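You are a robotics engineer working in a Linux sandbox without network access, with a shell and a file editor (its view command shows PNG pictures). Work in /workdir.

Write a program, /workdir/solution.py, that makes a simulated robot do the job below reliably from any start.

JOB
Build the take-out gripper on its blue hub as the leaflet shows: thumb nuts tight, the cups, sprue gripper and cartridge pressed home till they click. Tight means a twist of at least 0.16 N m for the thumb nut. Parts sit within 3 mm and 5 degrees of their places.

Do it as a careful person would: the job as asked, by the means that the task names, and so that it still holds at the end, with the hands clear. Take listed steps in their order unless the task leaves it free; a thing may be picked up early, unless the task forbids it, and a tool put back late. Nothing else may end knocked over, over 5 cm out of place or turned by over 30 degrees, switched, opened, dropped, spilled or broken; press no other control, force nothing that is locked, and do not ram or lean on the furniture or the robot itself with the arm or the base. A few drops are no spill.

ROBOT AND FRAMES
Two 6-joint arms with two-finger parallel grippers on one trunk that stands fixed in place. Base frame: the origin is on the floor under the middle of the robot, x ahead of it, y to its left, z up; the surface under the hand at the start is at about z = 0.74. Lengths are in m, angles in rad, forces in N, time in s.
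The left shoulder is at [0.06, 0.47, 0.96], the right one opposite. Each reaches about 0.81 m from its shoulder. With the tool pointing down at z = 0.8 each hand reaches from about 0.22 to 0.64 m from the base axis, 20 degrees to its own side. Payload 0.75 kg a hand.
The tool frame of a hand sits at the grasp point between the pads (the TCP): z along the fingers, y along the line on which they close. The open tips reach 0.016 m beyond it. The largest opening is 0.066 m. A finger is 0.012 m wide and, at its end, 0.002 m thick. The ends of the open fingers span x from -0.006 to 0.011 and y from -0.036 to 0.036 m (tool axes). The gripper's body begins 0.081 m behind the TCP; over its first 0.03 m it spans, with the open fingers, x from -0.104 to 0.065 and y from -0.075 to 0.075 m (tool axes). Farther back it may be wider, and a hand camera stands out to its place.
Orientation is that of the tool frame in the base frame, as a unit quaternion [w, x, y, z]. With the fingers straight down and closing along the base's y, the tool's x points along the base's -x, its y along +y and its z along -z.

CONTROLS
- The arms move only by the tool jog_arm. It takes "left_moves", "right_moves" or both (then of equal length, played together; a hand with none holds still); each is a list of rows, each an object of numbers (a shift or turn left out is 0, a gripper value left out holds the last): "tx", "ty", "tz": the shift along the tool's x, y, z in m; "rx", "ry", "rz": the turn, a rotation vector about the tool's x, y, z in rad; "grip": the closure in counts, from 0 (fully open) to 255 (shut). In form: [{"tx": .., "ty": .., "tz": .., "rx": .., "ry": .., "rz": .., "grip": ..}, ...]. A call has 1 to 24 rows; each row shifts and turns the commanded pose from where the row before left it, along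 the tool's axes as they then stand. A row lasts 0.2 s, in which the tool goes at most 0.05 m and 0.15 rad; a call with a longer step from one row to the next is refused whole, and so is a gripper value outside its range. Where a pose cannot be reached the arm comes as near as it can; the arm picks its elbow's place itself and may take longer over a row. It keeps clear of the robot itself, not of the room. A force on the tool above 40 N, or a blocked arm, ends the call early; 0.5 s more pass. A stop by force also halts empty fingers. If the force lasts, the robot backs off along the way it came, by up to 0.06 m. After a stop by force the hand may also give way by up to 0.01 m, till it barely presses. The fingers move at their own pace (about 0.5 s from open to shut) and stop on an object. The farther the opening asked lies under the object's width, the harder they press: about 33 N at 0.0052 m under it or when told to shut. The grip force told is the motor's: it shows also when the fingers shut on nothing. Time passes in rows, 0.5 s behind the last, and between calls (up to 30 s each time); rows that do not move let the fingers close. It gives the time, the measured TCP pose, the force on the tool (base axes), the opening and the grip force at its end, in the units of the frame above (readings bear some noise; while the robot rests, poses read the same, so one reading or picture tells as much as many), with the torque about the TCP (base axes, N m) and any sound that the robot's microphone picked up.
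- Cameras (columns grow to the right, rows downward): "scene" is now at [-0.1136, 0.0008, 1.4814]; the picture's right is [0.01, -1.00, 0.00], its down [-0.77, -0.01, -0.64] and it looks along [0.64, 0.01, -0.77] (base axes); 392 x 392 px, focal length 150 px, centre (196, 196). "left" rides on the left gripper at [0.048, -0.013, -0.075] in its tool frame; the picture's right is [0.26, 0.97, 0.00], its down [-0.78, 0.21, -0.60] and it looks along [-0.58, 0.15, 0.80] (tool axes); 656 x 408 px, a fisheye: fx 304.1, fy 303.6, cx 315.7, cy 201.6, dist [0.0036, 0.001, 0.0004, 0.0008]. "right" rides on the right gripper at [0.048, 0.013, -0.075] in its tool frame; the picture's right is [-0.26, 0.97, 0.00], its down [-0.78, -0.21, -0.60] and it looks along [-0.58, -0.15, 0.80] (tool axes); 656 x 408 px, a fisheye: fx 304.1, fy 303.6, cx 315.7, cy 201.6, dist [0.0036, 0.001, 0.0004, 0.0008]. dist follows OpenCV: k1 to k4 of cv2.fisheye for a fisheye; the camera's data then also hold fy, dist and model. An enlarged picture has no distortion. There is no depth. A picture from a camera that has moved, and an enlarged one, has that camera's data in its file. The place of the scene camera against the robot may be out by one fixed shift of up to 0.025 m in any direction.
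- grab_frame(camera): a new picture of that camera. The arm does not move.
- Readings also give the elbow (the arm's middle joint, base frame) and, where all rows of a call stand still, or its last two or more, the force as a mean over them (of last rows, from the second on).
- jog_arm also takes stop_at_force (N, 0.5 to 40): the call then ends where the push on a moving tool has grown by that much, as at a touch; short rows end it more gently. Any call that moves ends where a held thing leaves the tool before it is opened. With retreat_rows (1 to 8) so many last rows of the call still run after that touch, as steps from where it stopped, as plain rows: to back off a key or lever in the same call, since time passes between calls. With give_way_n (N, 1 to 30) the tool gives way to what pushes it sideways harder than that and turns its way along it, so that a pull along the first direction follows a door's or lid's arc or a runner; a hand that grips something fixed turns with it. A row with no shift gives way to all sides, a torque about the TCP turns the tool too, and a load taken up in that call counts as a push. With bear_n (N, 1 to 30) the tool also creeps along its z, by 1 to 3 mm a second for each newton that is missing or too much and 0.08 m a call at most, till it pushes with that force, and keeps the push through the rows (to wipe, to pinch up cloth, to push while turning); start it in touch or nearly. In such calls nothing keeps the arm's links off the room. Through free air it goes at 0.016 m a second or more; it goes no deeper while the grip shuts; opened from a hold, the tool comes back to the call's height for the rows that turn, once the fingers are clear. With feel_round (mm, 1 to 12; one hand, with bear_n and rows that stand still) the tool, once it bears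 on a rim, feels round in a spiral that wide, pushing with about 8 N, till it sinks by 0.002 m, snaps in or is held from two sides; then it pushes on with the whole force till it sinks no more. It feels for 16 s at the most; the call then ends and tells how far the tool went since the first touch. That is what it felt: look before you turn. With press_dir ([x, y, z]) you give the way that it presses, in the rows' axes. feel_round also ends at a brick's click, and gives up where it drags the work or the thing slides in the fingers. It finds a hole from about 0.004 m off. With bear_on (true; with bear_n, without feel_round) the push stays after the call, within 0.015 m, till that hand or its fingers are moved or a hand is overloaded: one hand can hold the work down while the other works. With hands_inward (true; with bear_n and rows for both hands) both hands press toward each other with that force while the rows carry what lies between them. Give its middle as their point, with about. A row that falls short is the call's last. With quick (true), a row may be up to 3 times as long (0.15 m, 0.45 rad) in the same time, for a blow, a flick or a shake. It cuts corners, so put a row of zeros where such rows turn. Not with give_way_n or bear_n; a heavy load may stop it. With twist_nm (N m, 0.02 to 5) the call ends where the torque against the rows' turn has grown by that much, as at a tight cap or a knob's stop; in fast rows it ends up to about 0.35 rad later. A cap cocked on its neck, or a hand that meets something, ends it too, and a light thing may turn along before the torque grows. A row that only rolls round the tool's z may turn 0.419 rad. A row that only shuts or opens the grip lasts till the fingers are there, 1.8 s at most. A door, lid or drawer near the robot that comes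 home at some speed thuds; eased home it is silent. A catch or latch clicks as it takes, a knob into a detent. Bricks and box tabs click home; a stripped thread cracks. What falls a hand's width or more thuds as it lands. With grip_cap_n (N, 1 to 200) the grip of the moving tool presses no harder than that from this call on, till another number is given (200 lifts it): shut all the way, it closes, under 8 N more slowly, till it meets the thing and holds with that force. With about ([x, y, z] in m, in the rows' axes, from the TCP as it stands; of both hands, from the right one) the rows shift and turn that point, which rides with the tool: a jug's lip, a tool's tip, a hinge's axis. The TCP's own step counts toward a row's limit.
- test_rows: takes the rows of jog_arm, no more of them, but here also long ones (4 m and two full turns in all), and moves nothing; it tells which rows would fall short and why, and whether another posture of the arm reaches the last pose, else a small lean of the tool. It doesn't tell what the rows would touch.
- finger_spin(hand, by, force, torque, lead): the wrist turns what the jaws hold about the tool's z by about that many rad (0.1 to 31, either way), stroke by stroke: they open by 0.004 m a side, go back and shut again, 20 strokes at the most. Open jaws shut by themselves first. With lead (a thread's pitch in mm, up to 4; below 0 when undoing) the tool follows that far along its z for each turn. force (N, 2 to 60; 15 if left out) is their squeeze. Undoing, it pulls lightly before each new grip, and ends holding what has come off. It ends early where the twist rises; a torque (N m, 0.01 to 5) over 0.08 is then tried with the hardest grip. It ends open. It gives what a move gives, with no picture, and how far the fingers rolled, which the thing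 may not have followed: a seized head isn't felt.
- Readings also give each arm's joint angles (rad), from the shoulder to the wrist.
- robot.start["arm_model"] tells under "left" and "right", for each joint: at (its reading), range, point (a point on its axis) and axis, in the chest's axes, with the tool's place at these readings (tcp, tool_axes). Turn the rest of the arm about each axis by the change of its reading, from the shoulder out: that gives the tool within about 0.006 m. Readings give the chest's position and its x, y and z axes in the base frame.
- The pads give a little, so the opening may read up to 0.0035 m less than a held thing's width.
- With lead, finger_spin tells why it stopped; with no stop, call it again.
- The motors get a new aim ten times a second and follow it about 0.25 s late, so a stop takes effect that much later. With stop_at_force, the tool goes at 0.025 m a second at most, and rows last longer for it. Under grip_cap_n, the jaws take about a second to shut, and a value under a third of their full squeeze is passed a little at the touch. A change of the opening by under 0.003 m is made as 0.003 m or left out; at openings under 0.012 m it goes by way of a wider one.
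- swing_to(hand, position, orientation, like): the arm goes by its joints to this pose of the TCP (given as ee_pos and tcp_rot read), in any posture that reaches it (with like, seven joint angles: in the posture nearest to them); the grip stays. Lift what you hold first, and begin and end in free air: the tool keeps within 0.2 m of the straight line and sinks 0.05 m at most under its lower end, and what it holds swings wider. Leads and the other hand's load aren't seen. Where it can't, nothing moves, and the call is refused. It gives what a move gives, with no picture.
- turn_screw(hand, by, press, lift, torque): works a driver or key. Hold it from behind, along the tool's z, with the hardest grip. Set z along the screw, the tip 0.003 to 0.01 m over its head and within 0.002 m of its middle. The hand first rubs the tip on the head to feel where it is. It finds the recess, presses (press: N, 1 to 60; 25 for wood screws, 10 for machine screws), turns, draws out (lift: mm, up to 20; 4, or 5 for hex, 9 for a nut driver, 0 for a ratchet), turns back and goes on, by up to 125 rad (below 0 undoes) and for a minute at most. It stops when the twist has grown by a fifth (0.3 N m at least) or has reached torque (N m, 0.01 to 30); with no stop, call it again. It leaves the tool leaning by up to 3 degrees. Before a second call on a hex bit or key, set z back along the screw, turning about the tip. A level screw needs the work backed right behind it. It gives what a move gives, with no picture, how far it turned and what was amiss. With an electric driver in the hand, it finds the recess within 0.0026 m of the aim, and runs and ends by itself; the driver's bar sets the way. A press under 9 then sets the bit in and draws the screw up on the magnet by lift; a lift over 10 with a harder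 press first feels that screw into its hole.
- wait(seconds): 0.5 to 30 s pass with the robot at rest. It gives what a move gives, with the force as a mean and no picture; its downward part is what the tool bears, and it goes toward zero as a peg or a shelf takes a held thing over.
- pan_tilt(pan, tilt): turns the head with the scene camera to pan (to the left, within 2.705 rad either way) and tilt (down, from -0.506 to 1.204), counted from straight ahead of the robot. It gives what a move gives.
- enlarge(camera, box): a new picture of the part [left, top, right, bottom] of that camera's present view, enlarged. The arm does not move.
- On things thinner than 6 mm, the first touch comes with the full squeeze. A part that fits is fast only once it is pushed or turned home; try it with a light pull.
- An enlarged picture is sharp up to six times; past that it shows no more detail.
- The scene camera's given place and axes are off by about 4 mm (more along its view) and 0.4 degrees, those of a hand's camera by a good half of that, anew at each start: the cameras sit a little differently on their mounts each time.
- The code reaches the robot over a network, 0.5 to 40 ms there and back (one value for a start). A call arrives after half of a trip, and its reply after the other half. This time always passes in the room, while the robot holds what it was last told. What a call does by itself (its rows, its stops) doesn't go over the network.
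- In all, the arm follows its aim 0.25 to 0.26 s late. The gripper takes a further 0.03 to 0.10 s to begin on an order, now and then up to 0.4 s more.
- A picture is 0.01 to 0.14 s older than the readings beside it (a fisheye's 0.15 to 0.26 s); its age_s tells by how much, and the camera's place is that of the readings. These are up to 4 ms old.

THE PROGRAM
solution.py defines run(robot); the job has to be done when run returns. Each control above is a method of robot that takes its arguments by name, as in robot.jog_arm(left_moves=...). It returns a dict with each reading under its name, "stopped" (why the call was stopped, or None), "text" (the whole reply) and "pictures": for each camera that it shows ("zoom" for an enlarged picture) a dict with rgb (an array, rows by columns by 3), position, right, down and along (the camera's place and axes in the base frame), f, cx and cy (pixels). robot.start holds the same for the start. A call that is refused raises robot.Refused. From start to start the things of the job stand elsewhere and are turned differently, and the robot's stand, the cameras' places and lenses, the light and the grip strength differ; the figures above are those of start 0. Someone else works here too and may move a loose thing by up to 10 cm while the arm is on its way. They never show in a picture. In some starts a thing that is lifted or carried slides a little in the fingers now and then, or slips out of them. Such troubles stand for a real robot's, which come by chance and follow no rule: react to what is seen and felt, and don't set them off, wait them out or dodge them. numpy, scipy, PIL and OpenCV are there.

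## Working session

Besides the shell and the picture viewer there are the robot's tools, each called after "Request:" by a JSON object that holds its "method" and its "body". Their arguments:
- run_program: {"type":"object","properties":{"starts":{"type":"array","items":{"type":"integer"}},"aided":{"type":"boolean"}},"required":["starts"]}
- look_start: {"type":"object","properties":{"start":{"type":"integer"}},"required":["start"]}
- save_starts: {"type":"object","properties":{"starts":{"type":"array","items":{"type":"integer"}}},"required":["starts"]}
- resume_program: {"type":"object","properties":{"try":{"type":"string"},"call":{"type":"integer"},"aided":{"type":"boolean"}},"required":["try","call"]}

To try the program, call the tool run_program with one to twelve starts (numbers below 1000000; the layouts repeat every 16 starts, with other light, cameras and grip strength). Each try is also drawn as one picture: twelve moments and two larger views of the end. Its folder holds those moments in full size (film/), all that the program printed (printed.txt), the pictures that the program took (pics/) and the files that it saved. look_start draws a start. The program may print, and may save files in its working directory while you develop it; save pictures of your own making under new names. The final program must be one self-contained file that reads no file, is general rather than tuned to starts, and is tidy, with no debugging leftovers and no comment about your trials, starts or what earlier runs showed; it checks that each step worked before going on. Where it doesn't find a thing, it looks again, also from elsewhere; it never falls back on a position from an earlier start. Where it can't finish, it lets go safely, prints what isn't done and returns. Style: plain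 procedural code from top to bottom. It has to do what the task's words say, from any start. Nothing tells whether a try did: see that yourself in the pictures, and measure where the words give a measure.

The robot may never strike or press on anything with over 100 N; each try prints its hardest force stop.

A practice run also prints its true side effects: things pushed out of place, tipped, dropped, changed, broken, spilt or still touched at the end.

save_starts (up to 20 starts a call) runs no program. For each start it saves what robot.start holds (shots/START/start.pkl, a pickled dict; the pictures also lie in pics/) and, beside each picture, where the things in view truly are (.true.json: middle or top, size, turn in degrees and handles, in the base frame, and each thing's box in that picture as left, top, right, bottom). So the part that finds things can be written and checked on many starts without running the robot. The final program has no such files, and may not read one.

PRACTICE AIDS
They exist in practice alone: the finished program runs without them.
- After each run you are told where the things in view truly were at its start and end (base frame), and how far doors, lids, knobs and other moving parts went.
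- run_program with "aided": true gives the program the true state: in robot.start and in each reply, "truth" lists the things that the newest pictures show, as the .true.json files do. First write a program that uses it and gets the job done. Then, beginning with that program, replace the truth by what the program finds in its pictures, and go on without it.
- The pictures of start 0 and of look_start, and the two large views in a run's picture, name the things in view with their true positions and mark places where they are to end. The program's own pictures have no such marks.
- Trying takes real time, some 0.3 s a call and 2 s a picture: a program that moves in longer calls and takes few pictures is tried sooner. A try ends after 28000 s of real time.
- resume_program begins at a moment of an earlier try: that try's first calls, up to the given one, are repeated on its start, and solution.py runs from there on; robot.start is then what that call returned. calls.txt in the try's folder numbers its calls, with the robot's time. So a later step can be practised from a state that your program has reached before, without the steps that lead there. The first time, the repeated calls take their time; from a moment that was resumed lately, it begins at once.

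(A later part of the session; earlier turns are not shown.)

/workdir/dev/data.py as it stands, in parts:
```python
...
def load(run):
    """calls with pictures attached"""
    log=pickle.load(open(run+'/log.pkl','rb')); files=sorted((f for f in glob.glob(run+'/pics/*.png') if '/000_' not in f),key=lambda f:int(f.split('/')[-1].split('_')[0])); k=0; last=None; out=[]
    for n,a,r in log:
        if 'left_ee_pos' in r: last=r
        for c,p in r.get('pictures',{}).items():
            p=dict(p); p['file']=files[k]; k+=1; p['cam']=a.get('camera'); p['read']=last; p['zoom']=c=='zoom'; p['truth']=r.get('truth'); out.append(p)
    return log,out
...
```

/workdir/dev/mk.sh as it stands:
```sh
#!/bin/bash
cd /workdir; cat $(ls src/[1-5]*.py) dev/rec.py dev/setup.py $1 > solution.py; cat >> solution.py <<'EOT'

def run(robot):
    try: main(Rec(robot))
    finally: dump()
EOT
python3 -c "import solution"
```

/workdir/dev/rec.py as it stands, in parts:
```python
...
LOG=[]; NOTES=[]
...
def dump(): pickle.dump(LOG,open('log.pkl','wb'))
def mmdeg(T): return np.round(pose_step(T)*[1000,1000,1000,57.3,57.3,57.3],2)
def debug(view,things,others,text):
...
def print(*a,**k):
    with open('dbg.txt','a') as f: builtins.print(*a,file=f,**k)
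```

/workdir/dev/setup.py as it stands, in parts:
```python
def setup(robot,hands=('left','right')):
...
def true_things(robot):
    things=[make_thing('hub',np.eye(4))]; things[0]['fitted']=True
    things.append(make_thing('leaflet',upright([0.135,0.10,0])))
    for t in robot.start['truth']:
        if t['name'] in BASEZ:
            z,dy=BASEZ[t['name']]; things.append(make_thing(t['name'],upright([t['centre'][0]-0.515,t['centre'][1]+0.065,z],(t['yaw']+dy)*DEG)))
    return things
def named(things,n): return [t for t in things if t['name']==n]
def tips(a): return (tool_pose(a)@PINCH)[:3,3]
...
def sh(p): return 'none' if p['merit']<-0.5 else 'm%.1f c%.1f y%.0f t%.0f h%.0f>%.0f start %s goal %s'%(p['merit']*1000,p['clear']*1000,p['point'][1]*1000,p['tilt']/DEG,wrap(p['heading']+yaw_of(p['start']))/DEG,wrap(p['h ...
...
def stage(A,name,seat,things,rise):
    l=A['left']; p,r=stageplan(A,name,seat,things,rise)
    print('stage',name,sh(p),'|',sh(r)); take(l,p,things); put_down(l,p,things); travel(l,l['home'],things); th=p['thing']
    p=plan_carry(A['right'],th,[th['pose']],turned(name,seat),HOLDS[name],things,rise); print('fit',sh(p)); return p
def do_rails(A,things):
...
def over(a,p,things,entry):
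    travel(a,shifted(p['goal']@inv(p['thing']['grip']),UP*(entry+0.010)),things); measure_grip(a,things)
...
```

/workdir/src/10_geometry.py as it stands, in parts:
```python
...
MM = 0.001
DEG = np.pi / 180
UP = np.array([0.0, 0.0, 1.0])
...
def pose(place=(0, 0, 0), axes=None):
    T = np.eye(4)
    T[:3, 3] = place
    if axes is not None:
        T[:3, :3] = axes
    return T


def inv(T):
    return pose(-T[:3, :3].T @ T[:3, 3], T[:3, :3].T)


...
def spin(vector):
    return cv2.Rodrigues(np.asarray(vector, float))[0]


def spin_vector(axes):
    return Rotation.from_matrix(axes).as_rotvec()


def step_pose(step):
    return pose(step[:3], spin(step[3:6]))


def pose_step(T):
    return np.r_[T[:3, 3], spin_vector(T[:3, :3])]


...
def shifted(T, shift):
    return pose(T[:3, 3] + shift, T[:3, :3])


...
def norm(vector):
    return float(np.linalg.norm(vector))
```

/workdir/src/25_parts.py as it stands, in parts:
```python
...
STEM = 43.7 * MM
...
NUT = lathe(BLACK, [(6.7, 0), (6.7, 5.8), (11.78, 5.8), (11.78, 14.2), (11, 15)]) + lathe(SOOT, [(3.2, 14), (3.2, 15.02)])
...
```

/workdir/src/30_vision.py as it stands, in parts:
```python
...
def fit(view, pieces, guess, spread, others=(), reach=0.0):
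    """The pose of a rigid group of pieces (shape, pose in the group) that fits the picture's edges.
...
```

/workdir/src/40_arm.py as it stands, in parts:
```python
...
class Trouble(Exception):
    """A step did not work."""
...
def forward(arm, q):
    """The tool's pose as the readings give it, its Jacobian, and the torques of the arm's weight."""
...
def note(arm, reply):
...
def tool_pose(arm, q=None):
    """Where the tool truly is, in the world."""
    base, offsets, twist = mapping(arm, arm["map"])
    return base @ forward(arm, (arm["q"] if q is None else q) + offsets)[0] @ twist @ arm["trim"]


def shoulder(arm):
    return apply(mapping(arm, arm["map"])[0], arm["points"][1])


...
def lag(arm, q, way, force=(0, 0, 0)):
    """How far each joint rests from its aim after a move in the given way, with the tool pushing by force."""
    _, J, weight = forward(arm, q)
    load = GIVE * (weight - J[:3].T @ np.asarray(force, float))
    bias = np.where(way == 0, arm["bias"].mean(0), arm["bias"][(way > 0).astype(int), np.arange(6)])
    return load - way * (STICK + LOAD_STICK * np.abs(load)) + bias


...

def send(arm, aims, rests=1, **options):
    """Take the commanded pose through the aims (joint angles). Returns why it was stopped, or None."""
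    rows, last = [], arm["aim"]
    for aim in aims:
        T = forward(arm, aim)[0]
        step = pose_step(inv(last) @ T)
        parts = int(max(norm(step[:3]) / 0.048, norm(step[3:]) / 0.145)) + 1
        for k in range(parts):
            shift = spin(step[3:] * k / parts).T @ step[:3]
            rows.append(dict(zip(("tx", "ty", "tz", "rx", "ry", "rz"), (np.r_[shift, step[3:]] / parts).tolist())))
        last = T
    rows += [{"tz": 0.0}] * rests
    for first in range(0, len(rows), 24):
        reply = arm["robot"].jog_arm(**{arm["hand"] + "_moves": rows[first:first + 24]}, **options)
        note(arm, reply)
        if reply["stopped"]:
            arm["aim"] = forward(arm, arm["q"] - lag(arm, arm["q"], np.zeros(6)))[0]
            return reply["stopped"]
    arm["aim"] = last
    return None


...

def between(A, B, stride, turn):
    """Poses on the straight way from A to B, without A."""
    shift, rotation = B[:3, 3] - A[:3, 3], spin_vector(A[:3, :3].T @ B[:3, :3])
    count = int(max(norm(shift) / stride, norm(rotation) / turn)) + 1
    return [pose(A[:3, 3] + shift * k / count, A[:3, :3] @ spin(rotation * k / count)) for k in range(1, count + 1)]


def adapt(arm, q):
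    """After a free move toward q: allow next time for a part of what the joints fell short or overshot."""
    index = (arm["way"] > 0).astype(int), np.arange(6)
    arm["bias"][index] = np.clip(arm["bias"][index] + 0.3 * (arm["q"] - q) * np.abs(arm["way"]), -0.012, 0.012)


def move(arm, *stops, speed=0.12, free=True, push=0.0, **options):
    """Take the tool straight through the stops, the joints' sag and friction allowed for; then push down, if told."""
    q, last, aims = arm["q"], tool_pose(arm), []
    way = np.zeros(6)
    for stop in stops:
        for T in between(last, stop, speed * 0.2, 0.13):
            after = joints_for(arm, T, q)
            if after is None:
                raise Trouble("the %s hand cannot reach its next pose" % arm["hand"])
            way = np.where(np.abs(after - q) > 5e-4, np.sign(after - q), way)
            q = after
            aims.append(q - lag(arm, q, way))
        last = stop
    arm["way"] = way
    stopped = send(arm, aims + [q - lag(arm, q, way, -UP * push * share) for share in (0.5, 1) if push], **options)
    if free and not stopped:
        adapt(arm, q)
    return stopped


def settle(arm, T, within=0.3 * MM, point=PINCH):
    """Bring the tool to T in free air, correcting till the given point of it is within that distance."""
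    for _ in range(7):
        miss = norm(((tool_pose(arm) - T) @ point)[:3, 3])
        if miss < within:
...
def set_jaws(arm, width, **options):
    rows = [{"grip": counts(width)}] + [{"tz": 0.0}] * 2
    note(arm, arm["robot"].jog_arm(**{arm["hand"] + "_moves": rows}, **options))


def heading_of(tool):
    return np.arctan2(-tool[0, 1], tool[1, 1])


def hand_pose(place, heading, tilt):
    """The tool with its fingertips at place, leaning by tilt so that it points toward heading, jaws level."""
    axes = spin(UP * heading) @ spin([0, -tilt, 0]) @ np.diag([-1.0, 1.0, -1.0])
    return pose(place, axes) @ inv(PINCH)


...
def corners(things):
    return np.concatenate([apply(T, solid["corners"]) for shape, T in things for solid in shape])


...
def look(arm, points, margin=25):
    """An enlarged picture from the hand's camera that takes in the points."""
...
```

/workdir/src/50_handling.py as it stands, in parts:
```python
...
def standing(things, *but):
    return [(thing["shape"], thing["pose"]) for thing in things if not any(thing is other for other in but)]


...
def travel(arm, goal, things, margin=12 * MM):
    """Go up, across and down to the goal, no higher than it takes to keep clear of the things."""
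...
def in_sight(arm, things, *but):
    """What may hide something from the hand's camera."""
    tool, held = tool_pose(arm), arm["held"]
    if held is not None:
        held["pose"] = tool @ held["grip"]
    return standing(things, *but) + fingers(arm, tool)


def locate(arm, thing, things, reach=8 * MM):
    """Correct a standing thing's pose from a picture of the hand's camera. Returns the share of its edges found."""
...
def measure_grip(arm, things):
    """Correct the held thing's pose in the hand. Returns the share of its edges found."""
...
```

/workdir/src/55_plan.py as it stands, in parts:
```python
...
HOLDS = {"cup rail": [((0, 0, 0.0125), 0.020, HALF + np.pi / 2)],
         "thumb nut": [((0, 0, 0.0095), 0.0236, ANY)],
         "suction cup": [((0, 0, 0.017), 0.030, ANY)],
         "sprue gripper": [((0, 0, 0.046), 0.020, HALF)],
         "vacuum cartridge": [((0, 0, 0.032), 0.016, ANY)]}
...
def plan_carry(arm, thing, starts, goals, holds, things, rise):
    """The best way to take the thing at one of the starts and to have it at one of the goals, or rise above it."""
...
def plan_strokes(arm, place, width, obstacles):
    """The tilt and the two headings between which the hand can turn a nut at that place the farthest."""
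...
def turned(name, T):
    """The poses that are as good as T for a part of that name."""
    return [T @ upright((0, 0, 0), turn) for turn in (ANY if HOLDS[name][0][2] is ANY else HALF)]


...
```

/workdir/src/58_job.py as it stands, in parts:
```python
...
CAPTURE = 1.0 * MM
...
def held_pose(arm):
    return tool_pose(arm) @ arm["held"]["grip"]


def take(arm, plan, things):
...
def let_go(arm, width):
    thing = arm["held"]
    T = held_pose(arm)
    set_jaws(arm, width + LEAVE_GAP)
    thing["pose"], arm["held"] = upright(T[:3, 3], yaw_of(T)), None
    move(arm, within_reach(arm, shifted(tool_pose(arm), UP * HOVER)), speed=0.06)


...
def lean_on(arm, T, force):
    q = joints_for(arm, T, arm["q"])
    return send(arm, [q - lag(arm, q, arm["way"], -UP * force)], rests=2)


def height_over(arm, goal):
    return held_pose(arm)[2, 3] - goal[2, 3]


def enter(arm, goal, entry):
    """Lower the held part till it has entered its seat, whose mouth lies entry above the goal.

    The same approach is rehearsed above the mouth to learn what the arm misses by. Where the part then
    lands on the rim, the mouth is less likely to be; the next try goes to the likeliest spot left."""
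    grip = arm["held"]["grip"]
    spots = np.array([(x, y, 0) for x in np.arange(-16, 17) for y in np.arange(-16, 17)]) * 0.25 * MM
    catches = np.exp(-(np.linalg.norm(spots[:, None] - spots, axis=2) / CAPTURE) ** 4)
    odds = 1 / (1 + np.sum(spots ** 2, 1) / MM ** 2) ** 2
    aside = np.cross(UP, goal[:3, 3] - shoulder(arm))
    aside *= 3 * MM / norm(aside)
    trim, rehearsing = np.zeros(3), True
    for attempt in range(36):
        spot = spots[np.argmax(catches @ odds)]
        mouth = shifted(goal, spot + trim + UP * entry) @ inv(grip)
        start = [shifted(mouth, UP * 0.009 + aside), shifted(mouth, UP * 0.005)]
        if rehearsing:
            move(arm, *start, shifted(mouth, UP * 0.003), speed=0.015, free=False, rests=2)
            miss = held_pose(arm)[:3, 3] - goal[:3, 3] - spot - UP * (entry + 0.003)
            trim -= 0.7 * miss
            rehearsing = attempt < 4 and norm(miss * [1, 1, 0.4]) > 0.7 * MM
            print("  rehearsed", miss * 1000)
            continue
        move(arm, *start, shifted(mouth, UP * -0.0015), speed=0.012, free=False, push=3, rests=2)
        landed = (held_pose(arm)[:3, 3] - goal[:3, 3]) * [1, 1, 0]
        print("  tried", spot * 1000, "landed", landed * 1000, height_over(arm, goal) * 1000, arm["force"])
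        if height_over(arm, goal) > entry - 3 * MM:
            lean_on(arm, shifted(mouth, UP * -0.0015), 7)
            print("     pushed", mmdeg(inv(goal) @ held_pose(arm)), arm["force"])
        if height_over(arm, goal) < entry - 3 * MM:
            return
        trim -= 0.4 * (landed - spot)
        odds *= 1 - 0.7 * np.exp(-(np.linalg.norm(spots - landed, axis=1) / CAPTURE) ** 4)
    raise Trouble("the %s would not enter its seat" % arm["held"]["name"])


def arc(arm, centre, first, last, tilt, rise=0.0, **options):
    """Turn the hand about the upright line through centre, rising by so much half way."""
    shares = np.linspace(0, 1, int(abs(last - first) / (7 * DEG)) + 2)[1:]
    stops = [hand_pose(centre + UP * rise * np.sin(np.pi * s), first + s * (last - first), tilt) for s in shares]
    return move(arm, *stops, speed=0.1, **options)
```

```bash
cd /workdir; grep -c heard runs/020_start0/dbg.txt
python3 - <<'EOF'
s=open('src/40_arm.py').read()
a=s.index('def send('); b=s.index('def adapt(')
s=s[:a]+'''def between(A, B, stride, turn):
    """Poses on the straight way from A to B, without A."""
    shift, rotation = B[:3, 3] - A[:3, 3], spin_vector(A[:3, :3].T @ B[:3, :3])
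    count = int(max(norm(shift) / stride, norm(rotation) / turn)) + 1
    return [pose(A[:3, 3] + shift * k / count, A[:3, :3] @ spin(rotation * k / count)) for k in range(1, count + 1)]


def swing(arm, q):
    """Go by the joints; this also sets the commanded pose beyond doubt."""
    arm["way"] = np.sign(q - arm["q"])
    aim = forward(arm, q - lag(arm, q, arm["way"]))[0]
    x, y, z, w = Rotation.from_matrix(aim[:3, :3]).as_quat().tolist()
    like = np.insert(q, 2, 0.0).tolist()
    note(arm, arm["robot"].swing_to(hand=arm["hand"], position=aim[:3, 3].tolist(), orientation=[w, x, y, z], like=like))
    arm["aim"] = aim


def send(arm, aims, rests=1, **options):
    """Take the commanded pose through the aims (joint angles). Returns why it was stopped, or None."""
    rows = []
    for aim in aims:
        for T in between(arm["aim"], forward(arm, aim)[0], 0.048, 0.145):
            step = np.round(pose_step(inv(arm["aim"]) @ T), 4)
            arm["aim"] = arm["aim"] @ step_pose(step)
            rows.append(dict(zip(("tx", "ty", "tz", "rx", "ry", "rz"), step.tolist())))
    rows += [{"tz": 0.0}] * rests
    for first in range(0, len(rows), 24):
        reply = arm["robot"].jog_arm(**{arm["hand"] + "_moves": rows[first:first + 24]}, **options)
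        note(arm, reply)
        if reply["stopped"]:
            swing(arm, arm["q"])
            return reply["stopped"]
    return None


'''+s[b:]
s=s.replace('''    if free and not stopped:
        adapt(arm, q)
    return stopped


def settle''','''    if free and not stopped:
        if norm(spin_vector(tool_pose(arm)[:3, :3].T @ last[:3, :3])) > 2 * DEG:
            print("  RESYNC", mmdeg(inv(last) @ tool_pose(arm)))
            swing(arm, q)
        adapt(arm, q)
    return stopped


def settle''')
open('src/40_arm.py','w').write(s)

s=open('src/58_job.py').read()
a=s.index('def enter(')
s=s[:a]+'''def enter(arm, goal, entry):
    """Lower the held part till it has entered its seat, whose mouth lies entry above the goal.

    Where the part lands on the rim, the mouth is less likely to be; each try goes to the likeliest spot left."""
    grip = arm["held"]["grip"]
    spots = np.array([(x, y, 0) for x in np.arange(-16, 17) for y in np.arange(-16, 17)]) * 0.25 * MM
    catches = np.exp(-(np.linalg.norm(spots[:, None] - spots, axis=2) / CAPTURE) ** 4)
    odds = 1 / (1 + np.sum(spots ** 2, 1) / MM ** 2) ** 2
    aside = np.cross(UP, goal[:3, 3] - shoulder(arm))
    aside *= 3 * MM / norm(aside)
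    trim = np.zeros(3)
    for _ in range(30):
        spot = spots[np.argmax(catches @ odds)]
        mouth = shifted(goal, spot + trim + UP * entry) @ inv(grip)
        inside = shifted(mouth, UP * -0.002)
        move(arm, shifted(mouth, UP * 0.009 + aside), shifted(mouth, UP * 0.005), inside, speed=0.012, free=False, push=2)
        landed = (held_pose(arm)[:3, 3] - goal[:3, 3]) * [1, 1, 0]
        print("  tried", spot * 1000, "landed", landed * 1000, "%.1f" % (height_over(arm, goal) * 1000), arm["force"])
        for force in (5, 8):
            if height_over(arm, goal) > entry - 3 * MM:
                lean_on(arm, inside, force)
                print("     pushed", mmdeg(inv(goal) @ held_pose(arm)), arm["force"])
        if height_over(arm, goal) < entry - 3 * MM:
            return
        trim -= 0.4 * (landed - spot)
        odds *= 1 - 0.7 * np.exp(-(np.linalg.norm(spots - landed, axis=1) / CAPTURE) ** 4)
    raise Trouble("the %s would not enter its seat" % arm["held"]["name"])


def press(arm, home):
    """Push straight down, harder and harder, till there is a click; home is the tool's pose with the part seated."""
    for force in range(8, 61, 4):
        if "snap" in arm["heard"] or arm["force"][2] > 33 or tool_pose(arm)[2, 3] < home[2, 3] - 5 * MM:
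            break
        stopped = lean_on(arm, home, force)
        print("     press", force, (tool_pose(arm) - home)[:3, 3] * 1000, arm["force"], arm["width"])
        if stopped:
            break
    move(arm, tool_pose(arm), free=False)
    return "snap" in arm["heard"]


def arc(arm, centre, first, last, tilt, rise=0.0, pace=7 * DEG, **options):
    """Turn the hand about the upright line through centre, rising by so much half way."""
    shares = np.linspace(0, 1, int(abs(last - first) / pace) + 2)[1:]
    stops = [hand_pose(centre + UP * rise * np.sin(np.pi * s), first + s * (last - first), tilt) for s in shares]
    return move(arm, *stops, speed=0.1, **options)
'''
open('src/58_job.py','w').write(s)
EOF
cat >> dev/rec.py <<'EOF'
import base64,zlib
def checkpoint(name,A,things):
    st=({h:{k:v for k,v in a.items() if k not in('robot','lens')} for h,a in A.items()},things)
    pickle.dump(st,open('ck_%s.pkl'%name,'wb')); print('CHECKPOINT',name,len(LOG),LOG[-1][2].get('clock')); dump()
def restore(robot,path):
    A,things=pickle.load(open(path,'rb')); st=pickle.load(open('/workdir/shots/0/start.pkl','rb'))
    for h,a in A.items(): a['robot']=robot; a['lens']=a.get('lens_',st['pictures'][h])
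    return A,things
EOF
sed -i "s/if k not in('robot','lens')/if k not in('robot',)/; s/; a\['lens'\]=a.get('lens_',st\['pictures'\]\[h\])//; s/; st=pickle.load(open('\/workdir\/shots\/0\/start.pkl','rb'))//" dev/rec.py
cat > dev/e13.py <<'EOF'
def do_nuts(A,things):
    a=A['right']
    for x in (0.042,-0.042):
        seat=pose([x,0,0.086]); c=np.array([x,0,0.086+0.0115])
        p=stage(A,'thumb nut',seat,things,0.02); th=p['thing']
        take(a,p,things); over(a,p,things,0.0117); enter(a,p['goal'],0.0117)
        set_jaws(a,0.0236+0.006); a['held']=None
        tilt,h0,h1=plan_strokes(a,c,0.0236,standing(things,th)); print('strokes',tilt/DEG,h0/DEG,h1/DEG)
        move(a,hand_pose(c,h0,tilt)); tight=0
        for k in range(int(9*360*DEG/(h0-h1))):
            if k%6==0 or tight:
                th['pose']=pose([x,0,0.089]); v=look(a,corners(standing([th])))
                T,s,_=fit(v,[(NUT,np.eye(4))],th['pose'],[1*MM,1*MM,3*MM,.01,.01,.01],in_sight(a,things,th),3*MM); debug(v,[(NUT,T)],in_sight(a,things,th),'nut %.2f %s'%(s,T[:3,3]*1000))
            set_jaws(a,0); n=len(LOG)
            st=arc(a,c-UP*0.001,h0,h1,tilt,pace=(3 if tight else 7)*DEG,free=False,rests=0,twist_nm=0.2+0.05*tight); r=LOG[n][2]
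            print(k,'tips',tips(a)*1000,'h %.1f'%(heading_of(tool_pose(a))/DEG),'F',r['right_force'],'Tz',r['right_ft_torque'][2],a['torque'][2],a['width'],a['squeeze'])
            set_jaws(a,0.0236+0.006)
            if st: tight+=1
            if tight>=3: break
            arc(a,c,heading_of(tool_pose(a)),h0,tilt,0.007 if tilt>0.1 else 0)
        th['pose']=seat; th['fitted']=True
        travel(a,a['home'],things)
    checkpoint('nuts',A,things)
def push_fit(A,things,name,seat,entry):
    a=A['right']
    p=max((plan_carry(a,t,[t['pose']],turned(name,seat),HOLDS[name],things,entry+0.01) for t in named(things,name) if not t['fitted']),key=lambda p:p['merit']); th=p['thing']
    print('fit',name,sh(p)); take(a,p,things); over(a,p,things,entry); a['heard']=''; enter(a,p['goal'],entry)
    ok=press(a,p['goal']@inv(th['grip'])); print('PRESSED',ok,mmdeg(inv(p['goal'])@held_pose(a))); measure_grip(a,things); print('   now',mmdeg(inv(p['goal'])@held_pose(a)))
    let_go(a,p['width']); th['pose']=p['goal'].copy(); locate(a,th,things); th['pose']=p['goal'].copy(); th['fitted']=True
def main(robot):
    A=setup(robot); things=true_things(robot); checkpoint('setup',A,things)
    do_rails(A,things); checkpoint('rails',A,things)
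    do_nuts(A,things)
    for x,y in ((1,1),(1,-1),(-1,1),(-1,-1)): push_fit(A,things,'suction cup',pose([x*0.042,y*STEM,0.1225]),0.0068)
    checkpoint('cups',A,things)
    push_fit(A,things,'sprue gripper',pose([0,0,0.066]),0.012)
    push_fit(A,things,'vacuum cartridge',pose([0.0909,0,0.066]),0.012)
    travel(A['right'],A['right']['home'],things)
EOF
dev/mk.sh dev/e13.py
```

```text
0
```

Request:
{"method": "run_program", "body": {"starts": [0,1], "aided": true}}

```text
start 0: the program ran to its end; ended at 1084 s after 599 calls; force stops 0; side effects: none; picture: runs/022_start0/film.png
truly, at the start (base frame, m): cup rail middle [0.547, 0.144, 0.771], turned -85.0 degrees; cup rail middle [0.592, 0.13, 0.771], turned -87.0 degrees; thumb nut middle [0.424, 0.143, 0.747], turned -73.0 degrees; suction cup middle [0.513, -0.211, 0.763], turned -86.0 degrees; suction cup middle [0.518, -0.275, 0.763], turned -86.0 degrees; thumb nut middle [0.487, 0.082, 0.747], turned -64.0 degrees; suction cup middle [0.577, -0.207, 0.763], turned -86.0 degrees; suction cup middle [0.581, -0.271, 0.763], turned -86.0 degrees; sprue gripper middle [0.375, -0.142, 0.78], turned -89.0 degrees; vacuum cartridge middle [0.376, -0.21, 0.771], turned -89.0 degrees; parts block middle [0.376, -0.176, 0.749], turned -89.0 degrees; peg board middle [0.547, -0.241, 0.748], turned -86.0 degrees
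truly, at the end (base frame, m): cup rail middle [0.557, -0.065, 0.837], turned -90.0 degrees; cup rail middle [0.473, -0.064, 0.837], turned -90.0 degrees; thumb nut middle [0.557, -0.065, 0.833], turned -107.0 degrees; suction cup middle [0.557, -0.108, 0.876], turned -70.0 degrees; thumb nut middle [0.473, -0.065, 0.833], turned -98.0 degrees; suction cup middle [0.557, -0.021, 0.876], turned -110.0 degrees; suction cup middle [0.473, -0.021, 0.876], turned -60.0 degrees; sprue gripper middle [0.515, -0.065, 0.828], turned -90.0 degrees; vacuum cartridge middle [0.607, -0.065, 0.819], turned -150.0 degrees; parts block middle [0.376, -0.177, 0.749], turned -88.0 degrees; scrap tray middle [0.525, 0.44, 0.755], turned -90.0 degrees; peg board middle [0.545, -0.243, 0.748], turned -86.0 degrees; filter block middle [0.485, 0.565, 0.749], turned -90.0 degrees

start 1: the program crashed; ended at 227 s after 127 calls; force stops 0; side effects: rail nut is still touched; picture: runs/022_start1/film.png
truly, at the start (base frame, m): cup rail middle [0.408, 0.115, 0.771], turned -93.0 degrees; cup rail middle [0.574, 0.17, 0.771], turned -60.0 degrees; thumb nut middle [0.459, 0.183, 0.747], turned -91.0 degrees; suction cup middle [0.498, -0.185, 0.763], turned -86.0 degrees; suction cup middle [0.503, -0.249, 0.763], turned -86.0 degrees; thumb nut middle [0.486, 0.082, 0.747], turned -71.0 degrees; suction cup middle [0.562, -0.18, 0.763], turned -86.0 degrees; suction cup middle [0.567, -0.244, 0.763], turned -86.0 degrees; sprue gripper middle [0.345, -0.186, 0.78], turned -72.0 degrees; vacuum cartridge middle [0.365, -0.251, 0.771], turned -72.0 degrees; parts block middle [0.355, -0.219, 0.749], turned -72.0 degrees; peg board middle [0.532, -0.215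, 0.748], turned -86.0 degrees
truly, at the end (base frame, m): cup rail middle [0.473, -0.064, 0.837], turned -90.0 degrees; cup rail middle [0.557, -0.064, 0.837], turned -90.0 degrees; thumb nut middle [0.559, -0.067, 0.857], turned -121.0 degrees; thumb nut middle [0.486, 0.082, 0.747], turned -71.0 degrees; suction cup middle [0.562, -0.18, 0.763], turned -86.0 degrees; sprue gripper middle [0.345, -0.186, 0.78], turned -72.0 degrees; vacuum cartridge middle [0.365, -0.251, 0.771], turned -72.0 degrees; peg board middle [0.532, -0.215, 0.748], turned -86.0 degrees; gripper leaflet middle [0.772, -0.017, 0.873], turned -90.0 degrees; parts block middle [0.355, -0.219, 0.749], turned -72.0 degrees; scrap tray middle [0.525, 0.44, 0.755], turned -90.0 degrees; filter block middle [0.485, 0.565, 0.749], turned -90.0 degrees
Traceback (most recent call last):
  File "solution.py", line 1126, in run
    try: main(Rec(robot))
         ~~~~^^^^^^^^^^^^
  File "solution.py", line 1118, in main
    do_nuts(A,things)
    ~~~~~~~^^^^^^^^^^
  File "solution.py", line 1091, in do_nuts
    take(a,p,things); over(a,p,things,0.0117); enter(a,p['goal'],0.0117)
                                               ~~~~~^^^^^^^^^^^^^^^^^^^^
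  File "solution.py", line 939, in enter
    move(arm, shifted(mouth, UP * 0.009 + aside), shifted(mouth, UP * 0.005), inside, speed=0.012, free=False, push=2)
    ~~~~^^^^^^^^^^^^^^^^^^^^^^^^^^^^^^^^^^^^^^^^^^^^^^^^^^^^^^^^^^^^^^^^^^^^^^^^^^^^^^^^^^^^^^^^^^^^^^^^^^^^^^^^^^^^^^
  File "solution.py", line 581, in move
    raise Trouble("the %s hand cannot reach its next pose" % arm["hand"])
<run_path>.Trouble: the right hand cannot reach its next pose
```

```bash
cd /workdir; ls -d runs/022*; grep -v "locate\|^left\|^right\|^closed\|^lifted\|grip " runs/022_start0/dbg.txt | cut -c1-170 | awk '!/^[0-9]+ tips/ || $1%5==0 || /Tz 0.[2-9]/' | head -130
```

```text
runs/022_start0
runs/022_start1
[ -2.61   4.87   0.89   3.51   1.2    1.84  13.86 -16.13  -9.91  -1.41   0.61   0.16]
[  5.79  -4.77   1.57  -5.74   2.33  -3.93  32.07  22.16 -22.85  -2.44   2.19  -0.35]
CHECKPOINT setup 30 41.3
stage cup rail m7.9 c7.9 y44 t0 h-45>-40 start [0.03 0.21] goal [-0.15  0.07  0.  ] | m2.4 c3.1 y0 t27 h100>90 start [-0.15  0.07] goal [0.04 0.   0.07]
down [ 0.86 -0.12 -1.88  0.12 -0.01  0.13] [0.9 0.7 3.2]
fit m2.4 c3.1 y0 t27 h100>90 start [-0.15  0.07] goal [0.04 0.   0.07]
  tried [0. 0. 0.] landed [-0.2   1.09  0.  ] 28.7 [0.7 2.  0.5]
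     pushed [-0.67 -0.34 25.09 -0.22  0.35  0.16] [-4.52 -2.75 -0.32]
0.008 [-0.1  -0.33  6.11 -0.36  0.58 -0.06] [-2.  -1.8 -0.3]
-0.003 [ 0.39  0.98  0.15  0.05 -0.09  0.05] [6.4 4.4 0.6]
stage cup rail m7.5 c7.9 y44 t6 h-37>-60 start [0.08 0.2 ] goal [-0.21  0.07  0.  ] | m6.3 c5.7 y0 t0 h70>90 start [-0.21  0.07] goal [-0.04  0.    0.07]
down [-0.9   0.51 -2.24  0.1  -0.16 -0.25] [-1.5 -0.7  2.6]
fit m6.3 c5.7 y0 t0 h70>90 start [-0.21  0.07] goal [-0.04  0.    0.07]
  tried [0. 0. 0.] landed [-0.49  0.64  0.  ] 28.7 [-0.7 -0.3 -0.5]
     pushed [-0.97 -0.64 26.13 -0.41  0.21  0.01] [-1.25 -1.32 -0.43]
0.008 [-0.25  0.61  8.98 -0.14  0.15  0.02] [-0.3  0.2  0.5]
-0.003 [-0.21  0.52 -0.95 -0.14  0.07  0.01] [1.4 0.  5. ]
CHECKPOINT rails 99 177.7
stage thumb nut m8.0 c8.0 y0 t0 h-43>-60 start [-0.09  0.21] goal [-0.15  0.07  0.  ] | m5.1 c5.6 y0 t18 h60>60 start [-0.15  0.07] goal [0.04 0.   0.09]
down [-0.05 -0.65  0.12  0.11 -0.   -0.13] [-4.3  6.9  3.7]
fit m5.1 c5.6 y0 t18 h60>60 start [-0.15  0.07] goal [0.04 0.   0.09]
  tried [0. 0. 0.] landed [ 0.46 -0.01  0.  ] 8.5 [-4.9 -3.9  0.4]
strokes 18.0 75.0 5.0
  [137] nut 0.85 [41.53  0.18 91.82]
0 tips [42.34 -0.41 95.96] h 5.0 F [-7.1, -7.3, 0.1] Tz 0.09 0.09 0.0222 33.2
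5 tips [41.42 -0.5  97.05] h 5.1 F [-8.9, -8.2, 1.0] Tz 0.07 0.07 0.0227 32.7
  [162] nut 0.83 [41.8   0.16 91.11]
10 tips [41.86 -0.36 97.24] h 5.1 F [-7.2, -8.2, 0.2] Tz 0.07 0.07 0.0229 33.0
  [187] nut 0.84 [42.    0.27 90.26]
15 tips [42.19 -0.31 96.93] h 5.2 F [-7.8, -8.0, 0.8] Tz 0.04 0.04 0.0227 33.1
  [212] nut 0.77 [41.8   0.25 88.28]
20 tips [41.84 -0.4  96.93] h 4.9 F [-7.6, -7.2, 0.8] Tz 0.07 0.07 0.0222 32.9
  [237] nut 0.84 [41.61  0.32 87.78]
25 tips [42.86 -0.48 96.9 ] h 5.0 F [-6.1, -7.4, 0.1] Tz 0.04 0.04 0.0224 33.6
  [262] nut 0.86 [42.07  0.01 86.3 ]
30 tips [42.4  -0.57 96.47] h 5.7 F [-6.2, -7.0, -0.1] Tz 0.28 0.28 0.0222 33.3
   [268] jog_arm stopped: stopped in row 3 (right hand): the torque grew by the amount asked; the commanded pose is now the measured one
  [272] nut 0.85 [41.06 -0.   86.74]
   [274] jog_arm stopped: stopped in row 7 (right hand): the torque grew by the amount asked; the commanded pose is now the measured one
  [278] nut 0.87 [41.79 -0.14 86.52]
   [280] jog_arm stopped: stopped in row 8 (right hand): the torque grew by the amount asked; the commanded pose is now the measured one
stage thumb nut m8.0 c8.0 y0 t0 h-44>-60 start [-0.03  0.15] goal [-0.18  0.04  0.  ] | m7.5 c7.3 y0 t0 h60>50 start [-0.18  0.04] goal [-0.04  0.    0.09]
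down [ 1.55 -0.9   0.33 -0.03 -0.34 -0.26] [-1.9  2.3  5.5]
fit m7.5 c7.3 y0 t0 h60>50 start [-0.18  0.04] goal [-0.04  0.    0.09]
  tried [0. 0. 0.] landed [0.72 0.33 0.  ] 10.1 [1.4 0.6 3.3]
     pushed [ 0.37 -0.06  5.45 -0.25 -0.2  -0.1 ] [2.07 2.55 3.33]
strokes 0.0 135.0 45.0
  [318] nut 0.83 [-42.6   -0.3   91.59]
0 tips [-41.82  -0.22 100.52] h 45.4 F [-7.3, -6.4, 4.2] Tz 0.08 0.08 0.0222 32.7
5 tips [-42.     0.08  98.84] h 45.2 F [-8.5, -9.4, 2.3] Tz 0.09 0.09 0.0222 32.9
  [343] nut 0.83 [-43.19   0.15  90.36]
10 tips [-42.65  -0.94  97.37] h 44.9 F [-11.1, -9.6, 3.3] Tz 0.06 0.06 0.0222 32.8
  [368] nut 0.83 [-42.79  -0.63  88.09]
15 tips [-42.54  -0.5   95.86] h 45.0 F [-2.7, -3.7, 3.6] Tz 0.07 0.07 0.0222 33.3
  [393] nut 0.78 [-43.26  -0.57  87.32]
20 tips [-42.06  -0.2   97.56] h 44.9 F [-8.0, -7.9, 2.1] Tz 0.07 0.07 0.0222 32.4
23 tips [-41.84   0.04  96.41] h 45.1 F [-0.4, -1.0, 5.5] Tz 0.25 0.25 0.0222 32.9
  [418] nut 0.71 [-42.34  -0.83  86.44]
   [420] jog_arm stopped: stopped in row 3 (right hand): the torque grew by the amount asked; the commanded pose is now the measured one
  [424] nut 0.70 [-42.31  -0.86  86.82]
   [426] jog_arm stopped: stopped in row 4 (right hand): the torque grew by the amount asked; the commanded pose is now the measured one
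25 tips [-41.93  -1.57  97.07] h 127.5 F [-2.5, -3.1, 0.2] Tz -0.18 0.01 0.0224 33.4
  [430] nut 0.74 [-42.09  -1.27  86.41]
   [432] jog_arm stopped: stopped in row 6 (right hand): the torque grew by the amount asked; the commanded pose is now the measured one
CHECKPOINT nuts 436 846.7
fit suction cup m5.5 c7.1 y0 t27 h64>40 start [ 0.06 -0.14] goal [0.04 0.04 0.12]
  tried [0. 0. 0.] landed [-0.25 -0.28  0.  ] 2.0 [-4.7 -3.4 -0.5]
     press 8 [0.02 0.11 0.27] [-0.66  0.12  7.37] 0.0284
     press 12 [-0.27 -0.17  0.19] [-1.25 -0.57  5.74] 0.0284
     press 16 [ 0.07 -0.02  0.02] [2.3  3.21 9.77] 0.0284
     press 20 [ 0.09 -0.09 -0.07] [ 0.57  1.23 13.23] 0.0284
     press 24 [ 0.07 -0.24 -0.23] [-1.32 -1.06 16.77] 0.0284
   [455] heard snap
     press 28 [ 0.51 -0.09 -1.03] [ 0.99  1.28 19.52] 0.0284
PRESSED True [ 0.05 -0.01 -0.46 -0.08 -0.02  0.27]
   now [ 0.01 -0.02 -0.37 -0.03  0.16  0.27]
fit suction cup m7.1 c7.9 y0 t12 h24>40 start [ 0.   -0.21] goal [ 0.04 -0.04  0.12]
  tried [0. 0. 0.] landed [-0.19  0.32  0.  ] 3.0 [-5.  -2.9  0.4]
     press 8 [0.28 0.33 0.62] [3.4  3.66 8.54] 0.0273
     press 12 [-0.24  0.03  0.67] [-2.41 -0.74  6.04] 0.0273
     press 16 [0.25 0.43 0.55] [ 1.86  2.23 12.11] 0.0273
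     press 20 [0.22 0.2  0.41] [-3.36 -1.34 13.5 ] 0.0273
     press 24 [0.37 0.26 0.17] [-3.51 -1.84 17.15] 0.0273
   [481] heard snap
     press 28 [ 0.36  0.65 -1.1 ] [ 0.81  1.87 20.58] 0.0273
PRESSED True [-0.69 -0.17 -0.7  -0.26  0.12  0.  ]
   now [-0.65 -0.2  -0.45 -0.19  0.07  0.  ]
fit suction cup m7.1 c8.0 y0 t12 h24>50 start [ 0.07 -0.21] goal [-0.04  0.04  0.12]
  tried [0. 0. 0.] landed [0.14 0.24 0.  ] 4.5 [-0.6  1.   2.9]
     pushed [-0.34  0.21  4.27  0.1   0.28 -0.08] [-0.12  0.96  4.26]
     pushed [-0.22 -0.31  2.43  0.    0.15 -0.07] [0.91 2.51 3.44]
     press 8 [0.01 0.11 0.05] [1.42 2.15 7.54] 0.0275
     press 12 [ 0.01  0.31 -0.08] [ 1.87  2.71 10.34] 0.0275
     press 16 [-0.09 -0.06 -0.03] [-1.19 -0.56  9.85] 0.0275
     press 20 [-0.03 -0.01 -0.21] [ 0.32  0.87 13.73] 0.0273
     press 24 [-0.06  0.03 -0.41] [-2.9  -2.35 17.42] 0.0273
   [510] heard snap
     press 28 [ 0.02  0.16 -0.89] [-0.01  1.13 21.46] 0.0273
PRESSED True [-0.54 -0.24 -0.59 -0.19  0.2   0.06]
   now [-0.45 -0.22 -0.45 -0.12  0.05  0.06]
fit suction cup m7.9 c7.9 y0 t0 h34>40 start [-0.   -0.15] goal [-0.04 -0.04  0.12]
  tried [0. 0. 0.] landed [0.24 0.02 0.  ] 4.6 [2.6 2.1 4.2]
     pushed [-0.3   0.26  4.21  0.12  0.09 -0.06] [1.09 1.91 4.46]
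     pushed [-0.31  0.16  4.22  0.06  0.06 -0.06] [-2.27 -0.86  3.57]
  tried [-0.25  0.    0.  ] landed [-0.47  0.69  0.  ] 3.5 [3.3 2.6 2.9]
     press 8 [-0.11  0.39  0.58] [1.94 1.55 4.32] 0.0271
     press 12 [0.07 0.47 0.36] [1.64 1.9  7.94] 0.0271
     press 16 [-0.03  0.38  0.32] [1.92 1.94 9.49] 0.0271
     press 20 [0.17 0.31 0.18] [ 2.38  2.41 13.97] 0.0271
     press 24 [ 0.04  0.41 -0.23] [-0.26  0.15 16.07] 0.0271
   [535] heard snap
     press 28 [ 0.32  0.63 -1.15] [ 3.41  3.52 20.35] 0.0271
PRESSED True [-0.88  0.34 -0.92  0.36  0.31  0.2 ]
   now [-0.89  0.34 -0.56  0.48  0.29  0.2 ]
CHECKPOINT cups 540 None
fit sprue gripper m3.8 c3.4 y0 t12 h1>0 start [-0.14 -0.08] goal [0.   0.   0.07]
  tried [0. 0. 0.] landed [-0.78  1.11  0.  ] 11.7 [ 4.4  4.9 -1.1]
     pushed [-2.6  -0.95 11.92 -0.21  0.25  0.04] [-5.1  -4.98 -1.13]
     pushed [-1.68 -0.05 11.39 -0.02  0.07  0.06] [-0.44  0.3   3.71]
  tried [0. 0. 0.] landed [-1.93 -1.41  0.  ] 11.7 [ 1.7  0.9 -1.3]
     pushed [-1.09 -0.72 11.53 -0.03 -0.16  0.05] [4.83 4.52 4.32]
     pushed [-1.83 -1.37 11.53 -0.04  0.1  -0.06] [-3.27 -3.08  1.32]
  tried [0. 0. 0.] landed [ 0.03 -0.74  0.  ] 7.1 [-0.3  0.4 -3.5]
     press 8 [-0.53 -0.6   0.71] [4.34 4.87 5.73] 0.0189
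     press 12 [-1.08 -0.86  0.83] [-1.98 -1.6   4.44] 0.0189
     press 16 [-0.62 -0.55  0.61] [ 2.5   2.77 11.06] 0.0189
     press 20 [-0.53 -0.44  0.52] [ 3.61  3.56 13.38] 0.0189
     press 24 [-0.91 -0.85  0.52] [ 4.02  4.09 13.76] 0.0189
     press 28 [-0.93 -0.83  0.43] [-0.94 -0.75 14.39] 0.0189
     press 32 [-1.19 -1.14  0.47] [ 0.41  0.8  15.15] 0.0191
```

```bash
cd /workdir; cp -r src src_022
grep -A70 "fit sprue" runs/022_start0/dbg.txt | cut -c1-170 | tail -n +18| head -45; echo; tail -32 runs/022_start1/dbg.txt | cut -c1-170; grep "closed\|lifted\|locate\|grip " runs/022_start0/dbg.txt | grep -A3 "locate suction" | cut -c1-110 | head -24
```

```text
     press 24 [-0.91 -0.85  0.52] [ 4.02  4.09 13.76] 0.0189
     press 28 [-0.93 -0.83  0.43] [-0.94 -0.75 14.39] 0.0189
     press 32 [-1.19 -1.14  0.47] [ 0.41  0.8  15.15] 0.0191
     press 36 [-1.8  -1.15  0.31] [ 0.79  0.53 17.12] 0.0191
     press 40 [-1.67 -1.11  0.15] [ 4.42  4.5  19.41] 0.0191
   [568] heard snap
     press 44 [-1.14 -0.61 -0.8 ] [ 3.95  3.15 18.4 ] 0.0189
PRESSED True [-1.06 -0.12 -0.49  0.32 -0.15 -0.21]
  [570] grip sprue gripper 0.90 [-0.65 -0.02 -0.57 -0.05 -1.36 -0.3 ] sd [0.06 0.02 0.11 0.07 0.08 0.13]
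   now [ 0.55 -0.17  0.16  0.3  -1.51  0.09]
  [573] locate sprue gripper 0.79 [-0.07  0.01  0.59  0.09 -0.84  0.04]
fit vacuum cartridge m1.9 c2.5 y0 t27 h101>40 start [-0.14 -0.14] goal [0.09 0.   0.07]
  [577] locate vacuum cartridge 0.97 [1.7  1.74 1.28 0.11 0.43 0.  ]
closed 0.0145 32.5 [-0.26 -0.32  0.04] [-1.68 -0.37  2.09]
lifted 0.0145 [-0.1 -0.5 -2.7]
  [582] grip vacuum cartridge 0.97 [ 0.18 -0.02  0.21  1.05 -0.21 -0.53] sd [0.1  0.03 0.15 0.68 0.2  1.33]
  [585] grip vacuum cartridge 0.80 [ 0.01  0.03  0.25 -0.09 -0.09  0.04] sd [0.13 0.05 0.25 0.67 0.24 1.33]
  tried [0. 0. 0.] landed [ 0.94 -0.72  0.  ] 7.0 [0.2 1.1 1.6]
     press 8 [ 1.13 -0.97  1.16] [1.   0.91 7.23] 0.0145
     press 12 [ 1.02 -1.08  1.15] [-2.61 -1.72  7.65] 0.0145
     press 16 [ 1.37 -1.    0.94] [ 4.16  3.04 12.55] 0.0145
     press 20 [ 1.13 -1.1   0.77] [-0.34 -0.28 14.23] 0.0145
     press 24 [ 1.21 -1.06  0.61] [ 2.69  1.85 18.32] 0.0145
   [592] heard snap
     press 28 [ 1.37 -0.89 -0.27] [ 1.91  2.11 20.51] 0.0145
PRESSED True [-1.26  0.87  0.   -0.22  0.49  0.05]
  [594] grip vacuum cartridge 0.00 [0. 0. 0. 0. 0. 0.] sd [2.   0.7  2.   1.49 3.98 1.49]
   now [-1.26  0.87  0.   -0.22  0.49  0.05]
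  [597] locate vacuum cartridge 0.92 [-1.01  0.36  0.45 -0.1   0.09 -0.  ]

  tried [0. 0. 0.] landed [-0.18  0.33  0.  ] 28.8 [-0.8  0.6  0.6]
     pushed [-0.47 -0.1  25.75 -0.05 -0.05  0.29] [-1.18  0.7  -0.08]
0.008 [ 0.14  0.23  8.91 -0.15 -0.04  0.32] [-0.2  1.2 -0.1]
-0.003 [-0.15  1.36 -0.74  0.07  0.03  0.29] [ 0.2 -0.3  3.2]
stage cup rail m8.0 c8.0 y44 t0 h-43>-60 start [-0.11  0.18] goal [-0.22  0.08  0.  ] | m6.3 c5.7 y0 t0 h70>90 start [-0.22  0.08] goal [-0.04  0.    0.07]
  [65] locate cup rail 0.88 [-0.36 -0.35 -1.44  0.03  0.44 -0.02]
closed 0.0132 30.3 [ 0.46 -0.69 -0.12] [-3.25  1.83  0.88]
lifted 0.0132 [ 0.8 -0.6 -3.5]
  [73] grip cup rail 0.87 [-1.07  0.32  1.04  0.26  1.07 -0.07] sd [0.34 0.13 0.56 0.14 0.37 0.08]
down [ 0.28  0.03 -2.11 -0.11 -0.02 -0.17] [-0.1 -0.5  2.3]
fit m6.3 c5.7 y0 t0 h70>90 start [-0.22  0.08] goal [-0.04  0.    0.07]
  [83] locate cup rail 0.62 [-1.62  1.43 -0.24 -0.01  0.38 -0.43]
closed 0.0195 30.3 [0.52 0.56 0.16] [-0.3   0.54  4.67]
lifted 0.0195 [-0.1  0.8 -3.1]
  [90] grip cup rail 0.82 [-0.21 -0.07  0.01  0.07 -0.1  -0.02] sd [0.04 0.05 0.06 0.07 0.06 0.04]
  [92] grip cup rail 0.79 [ 0.01  0.09 -0.01 -0.15  0.04  0.01] sd [0.05 0.03 0.07 0.06 0.07 0.04]
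  tried [0. 0. 0.] landed [-0.96 -0.29  0.  ] 25.2 [-5.  -4.3 -2.7]
0.008 [ 0.4   0.54  7.95  0.03 -0.2   0.  ] [0.2 0.6 1. ]
-0.003 [-0.04  0.9  -0.53  0.05 -0.17  0.04] [1.7 2.  6.2]
CHECKPOINT rails 99 172.5
stage thumb nut m8.0 c7.9 y0 t0 h-31>-60 start [-0.06  0.25] goal [-0.19  0.08  0.  ] | m5.0 c5.6 y0 t18 h60>60 start [-0.19  0.08] goal [0.04 0.   0.09]
  [103] locate thumb nut 0.77 [-0.24 -0.65  0.02  0.47  0.09 -0.  ]
closed 0.0228 30.3 [0.47 0.12 0.68] [ 0.9  -0.26  3.52]
lifted 0.0228 [ 0.6  0.2 -1.7]
  [107] grip thumb nut 0.92 [-0.18  0.05  0.15 -0.22  1.96  0.  ] sd [0.05 0.02 0.08 0.35 0.22 1.49]
down [-1.19 -0.34 -0.11 -0.17  0.33  0.2 ] [-3.4  4.9  8. ]
fit m5.0 c5.6 y0 t18 h60>60 start [-0.19  0.08] goal [0.04 0.   0.09]
  [117] locate thumb nut 0.87 [-0.56 -0.41  0.52  0.07 -0.02 -0.  ]
closed 0.0228 29.9 [ 0.2   0.77 -0.6 ] [ 0.23 -0.26  3.51]
lifted 0.0228 [ 0.8  0.1 -2.8]
  [125] grip thumb nut 0.96 [-0.39 -0.04  0.25 -0.14 -0.67  0.04] sd [0.05 0.03 0.1  0.5  0.21 1.42]
  [127] grip thumb nut 0.94 [-0.26 -0.13  0.33  2.7  -1.51 -0.86] sd [0.04 0.02 0.08 0.5  0.18 1.42]
  [440] locate suction cup 0.93 [0.15 1.52 1.02 0.14 0.11 0.  ]
closed 0.0279 33.0 [-1.11  0.29  0.67] [ 2.68  1.32 -0.33]
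lifted 0.0284 [-0.3 -0.6 -2. ]
  [446] grip suction cup 0.93 [ 0.6   0.19 -0.6  -0.61 -0.13  0.31] sd [0.02 0.01 0.05 0.68 0.07 1.33]
--
  [460] locate suction cup 0.95 [ 0.49 -0.68  0.46  0.12  0.8   0.  ]
  [463] locate suction cup 0.98 [ 1.2   0.03  0.97 -0.1   0.04 -0.  ]
closed 0.0271 32.7 [-0.96 -0.25 -0.1 ] [ 1.43  0.29 -0.07]
lifted 0.0273 [ 0.2 -0.1 -2.8]
  [472] grip suction cup 0.94 [ 1.28 -0.01 -1.45  0.47 -0.39 -0.1 ] sd [0.02 0.03 0.04 0.31 0.07 1.46]
--
  [486] locate suction cup 0.98 [-0.76 -0.07 -0.03 -0.13  0.06  0.  ]
  [489] locate suction cup 0.98 [ 0.68 -0.75  0.96 -0.03  0.12  0.  ]
closed 0.0271 33.2 [-0.21 -0.3  -0.17] [ 4.22  1.45 -0.44]
lifted 0.0275 [ 1.1  0.8 -2. ]
  [499] grip suction cup 0.92 [ 0.44 -0.34 -0.8   1.94 -0.06 -0.4 ] sd [0.02 0.01 0.04 0.32 0.08 1.46]
--
  [515] locate suction cup 0.96 [-0.67 -0.33 -0.54 -0.24 -0.11  0.  ]
  [518] locate suction cup 0.96 [ 2.87 -1.62  0.14 -0.01  0.03  0.  ]
closed 0.0268 32.9 [ 0.76  0.37 -0.84] [-3.77 -2.39  1.99]
lifted 0.0271 [-0.2  0.9 -2.7]
  [523] grip suction cup 0.90 [-0.53  0.1  -0.13 -0.27  0.03  0.01] sd [0.02 0.03 0.04 0.11 0.07 1.49]
--
  [540] locate suction cup 0.96 [-1.01  0.17 -0.21  0.06  0.07  0.  ]
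```

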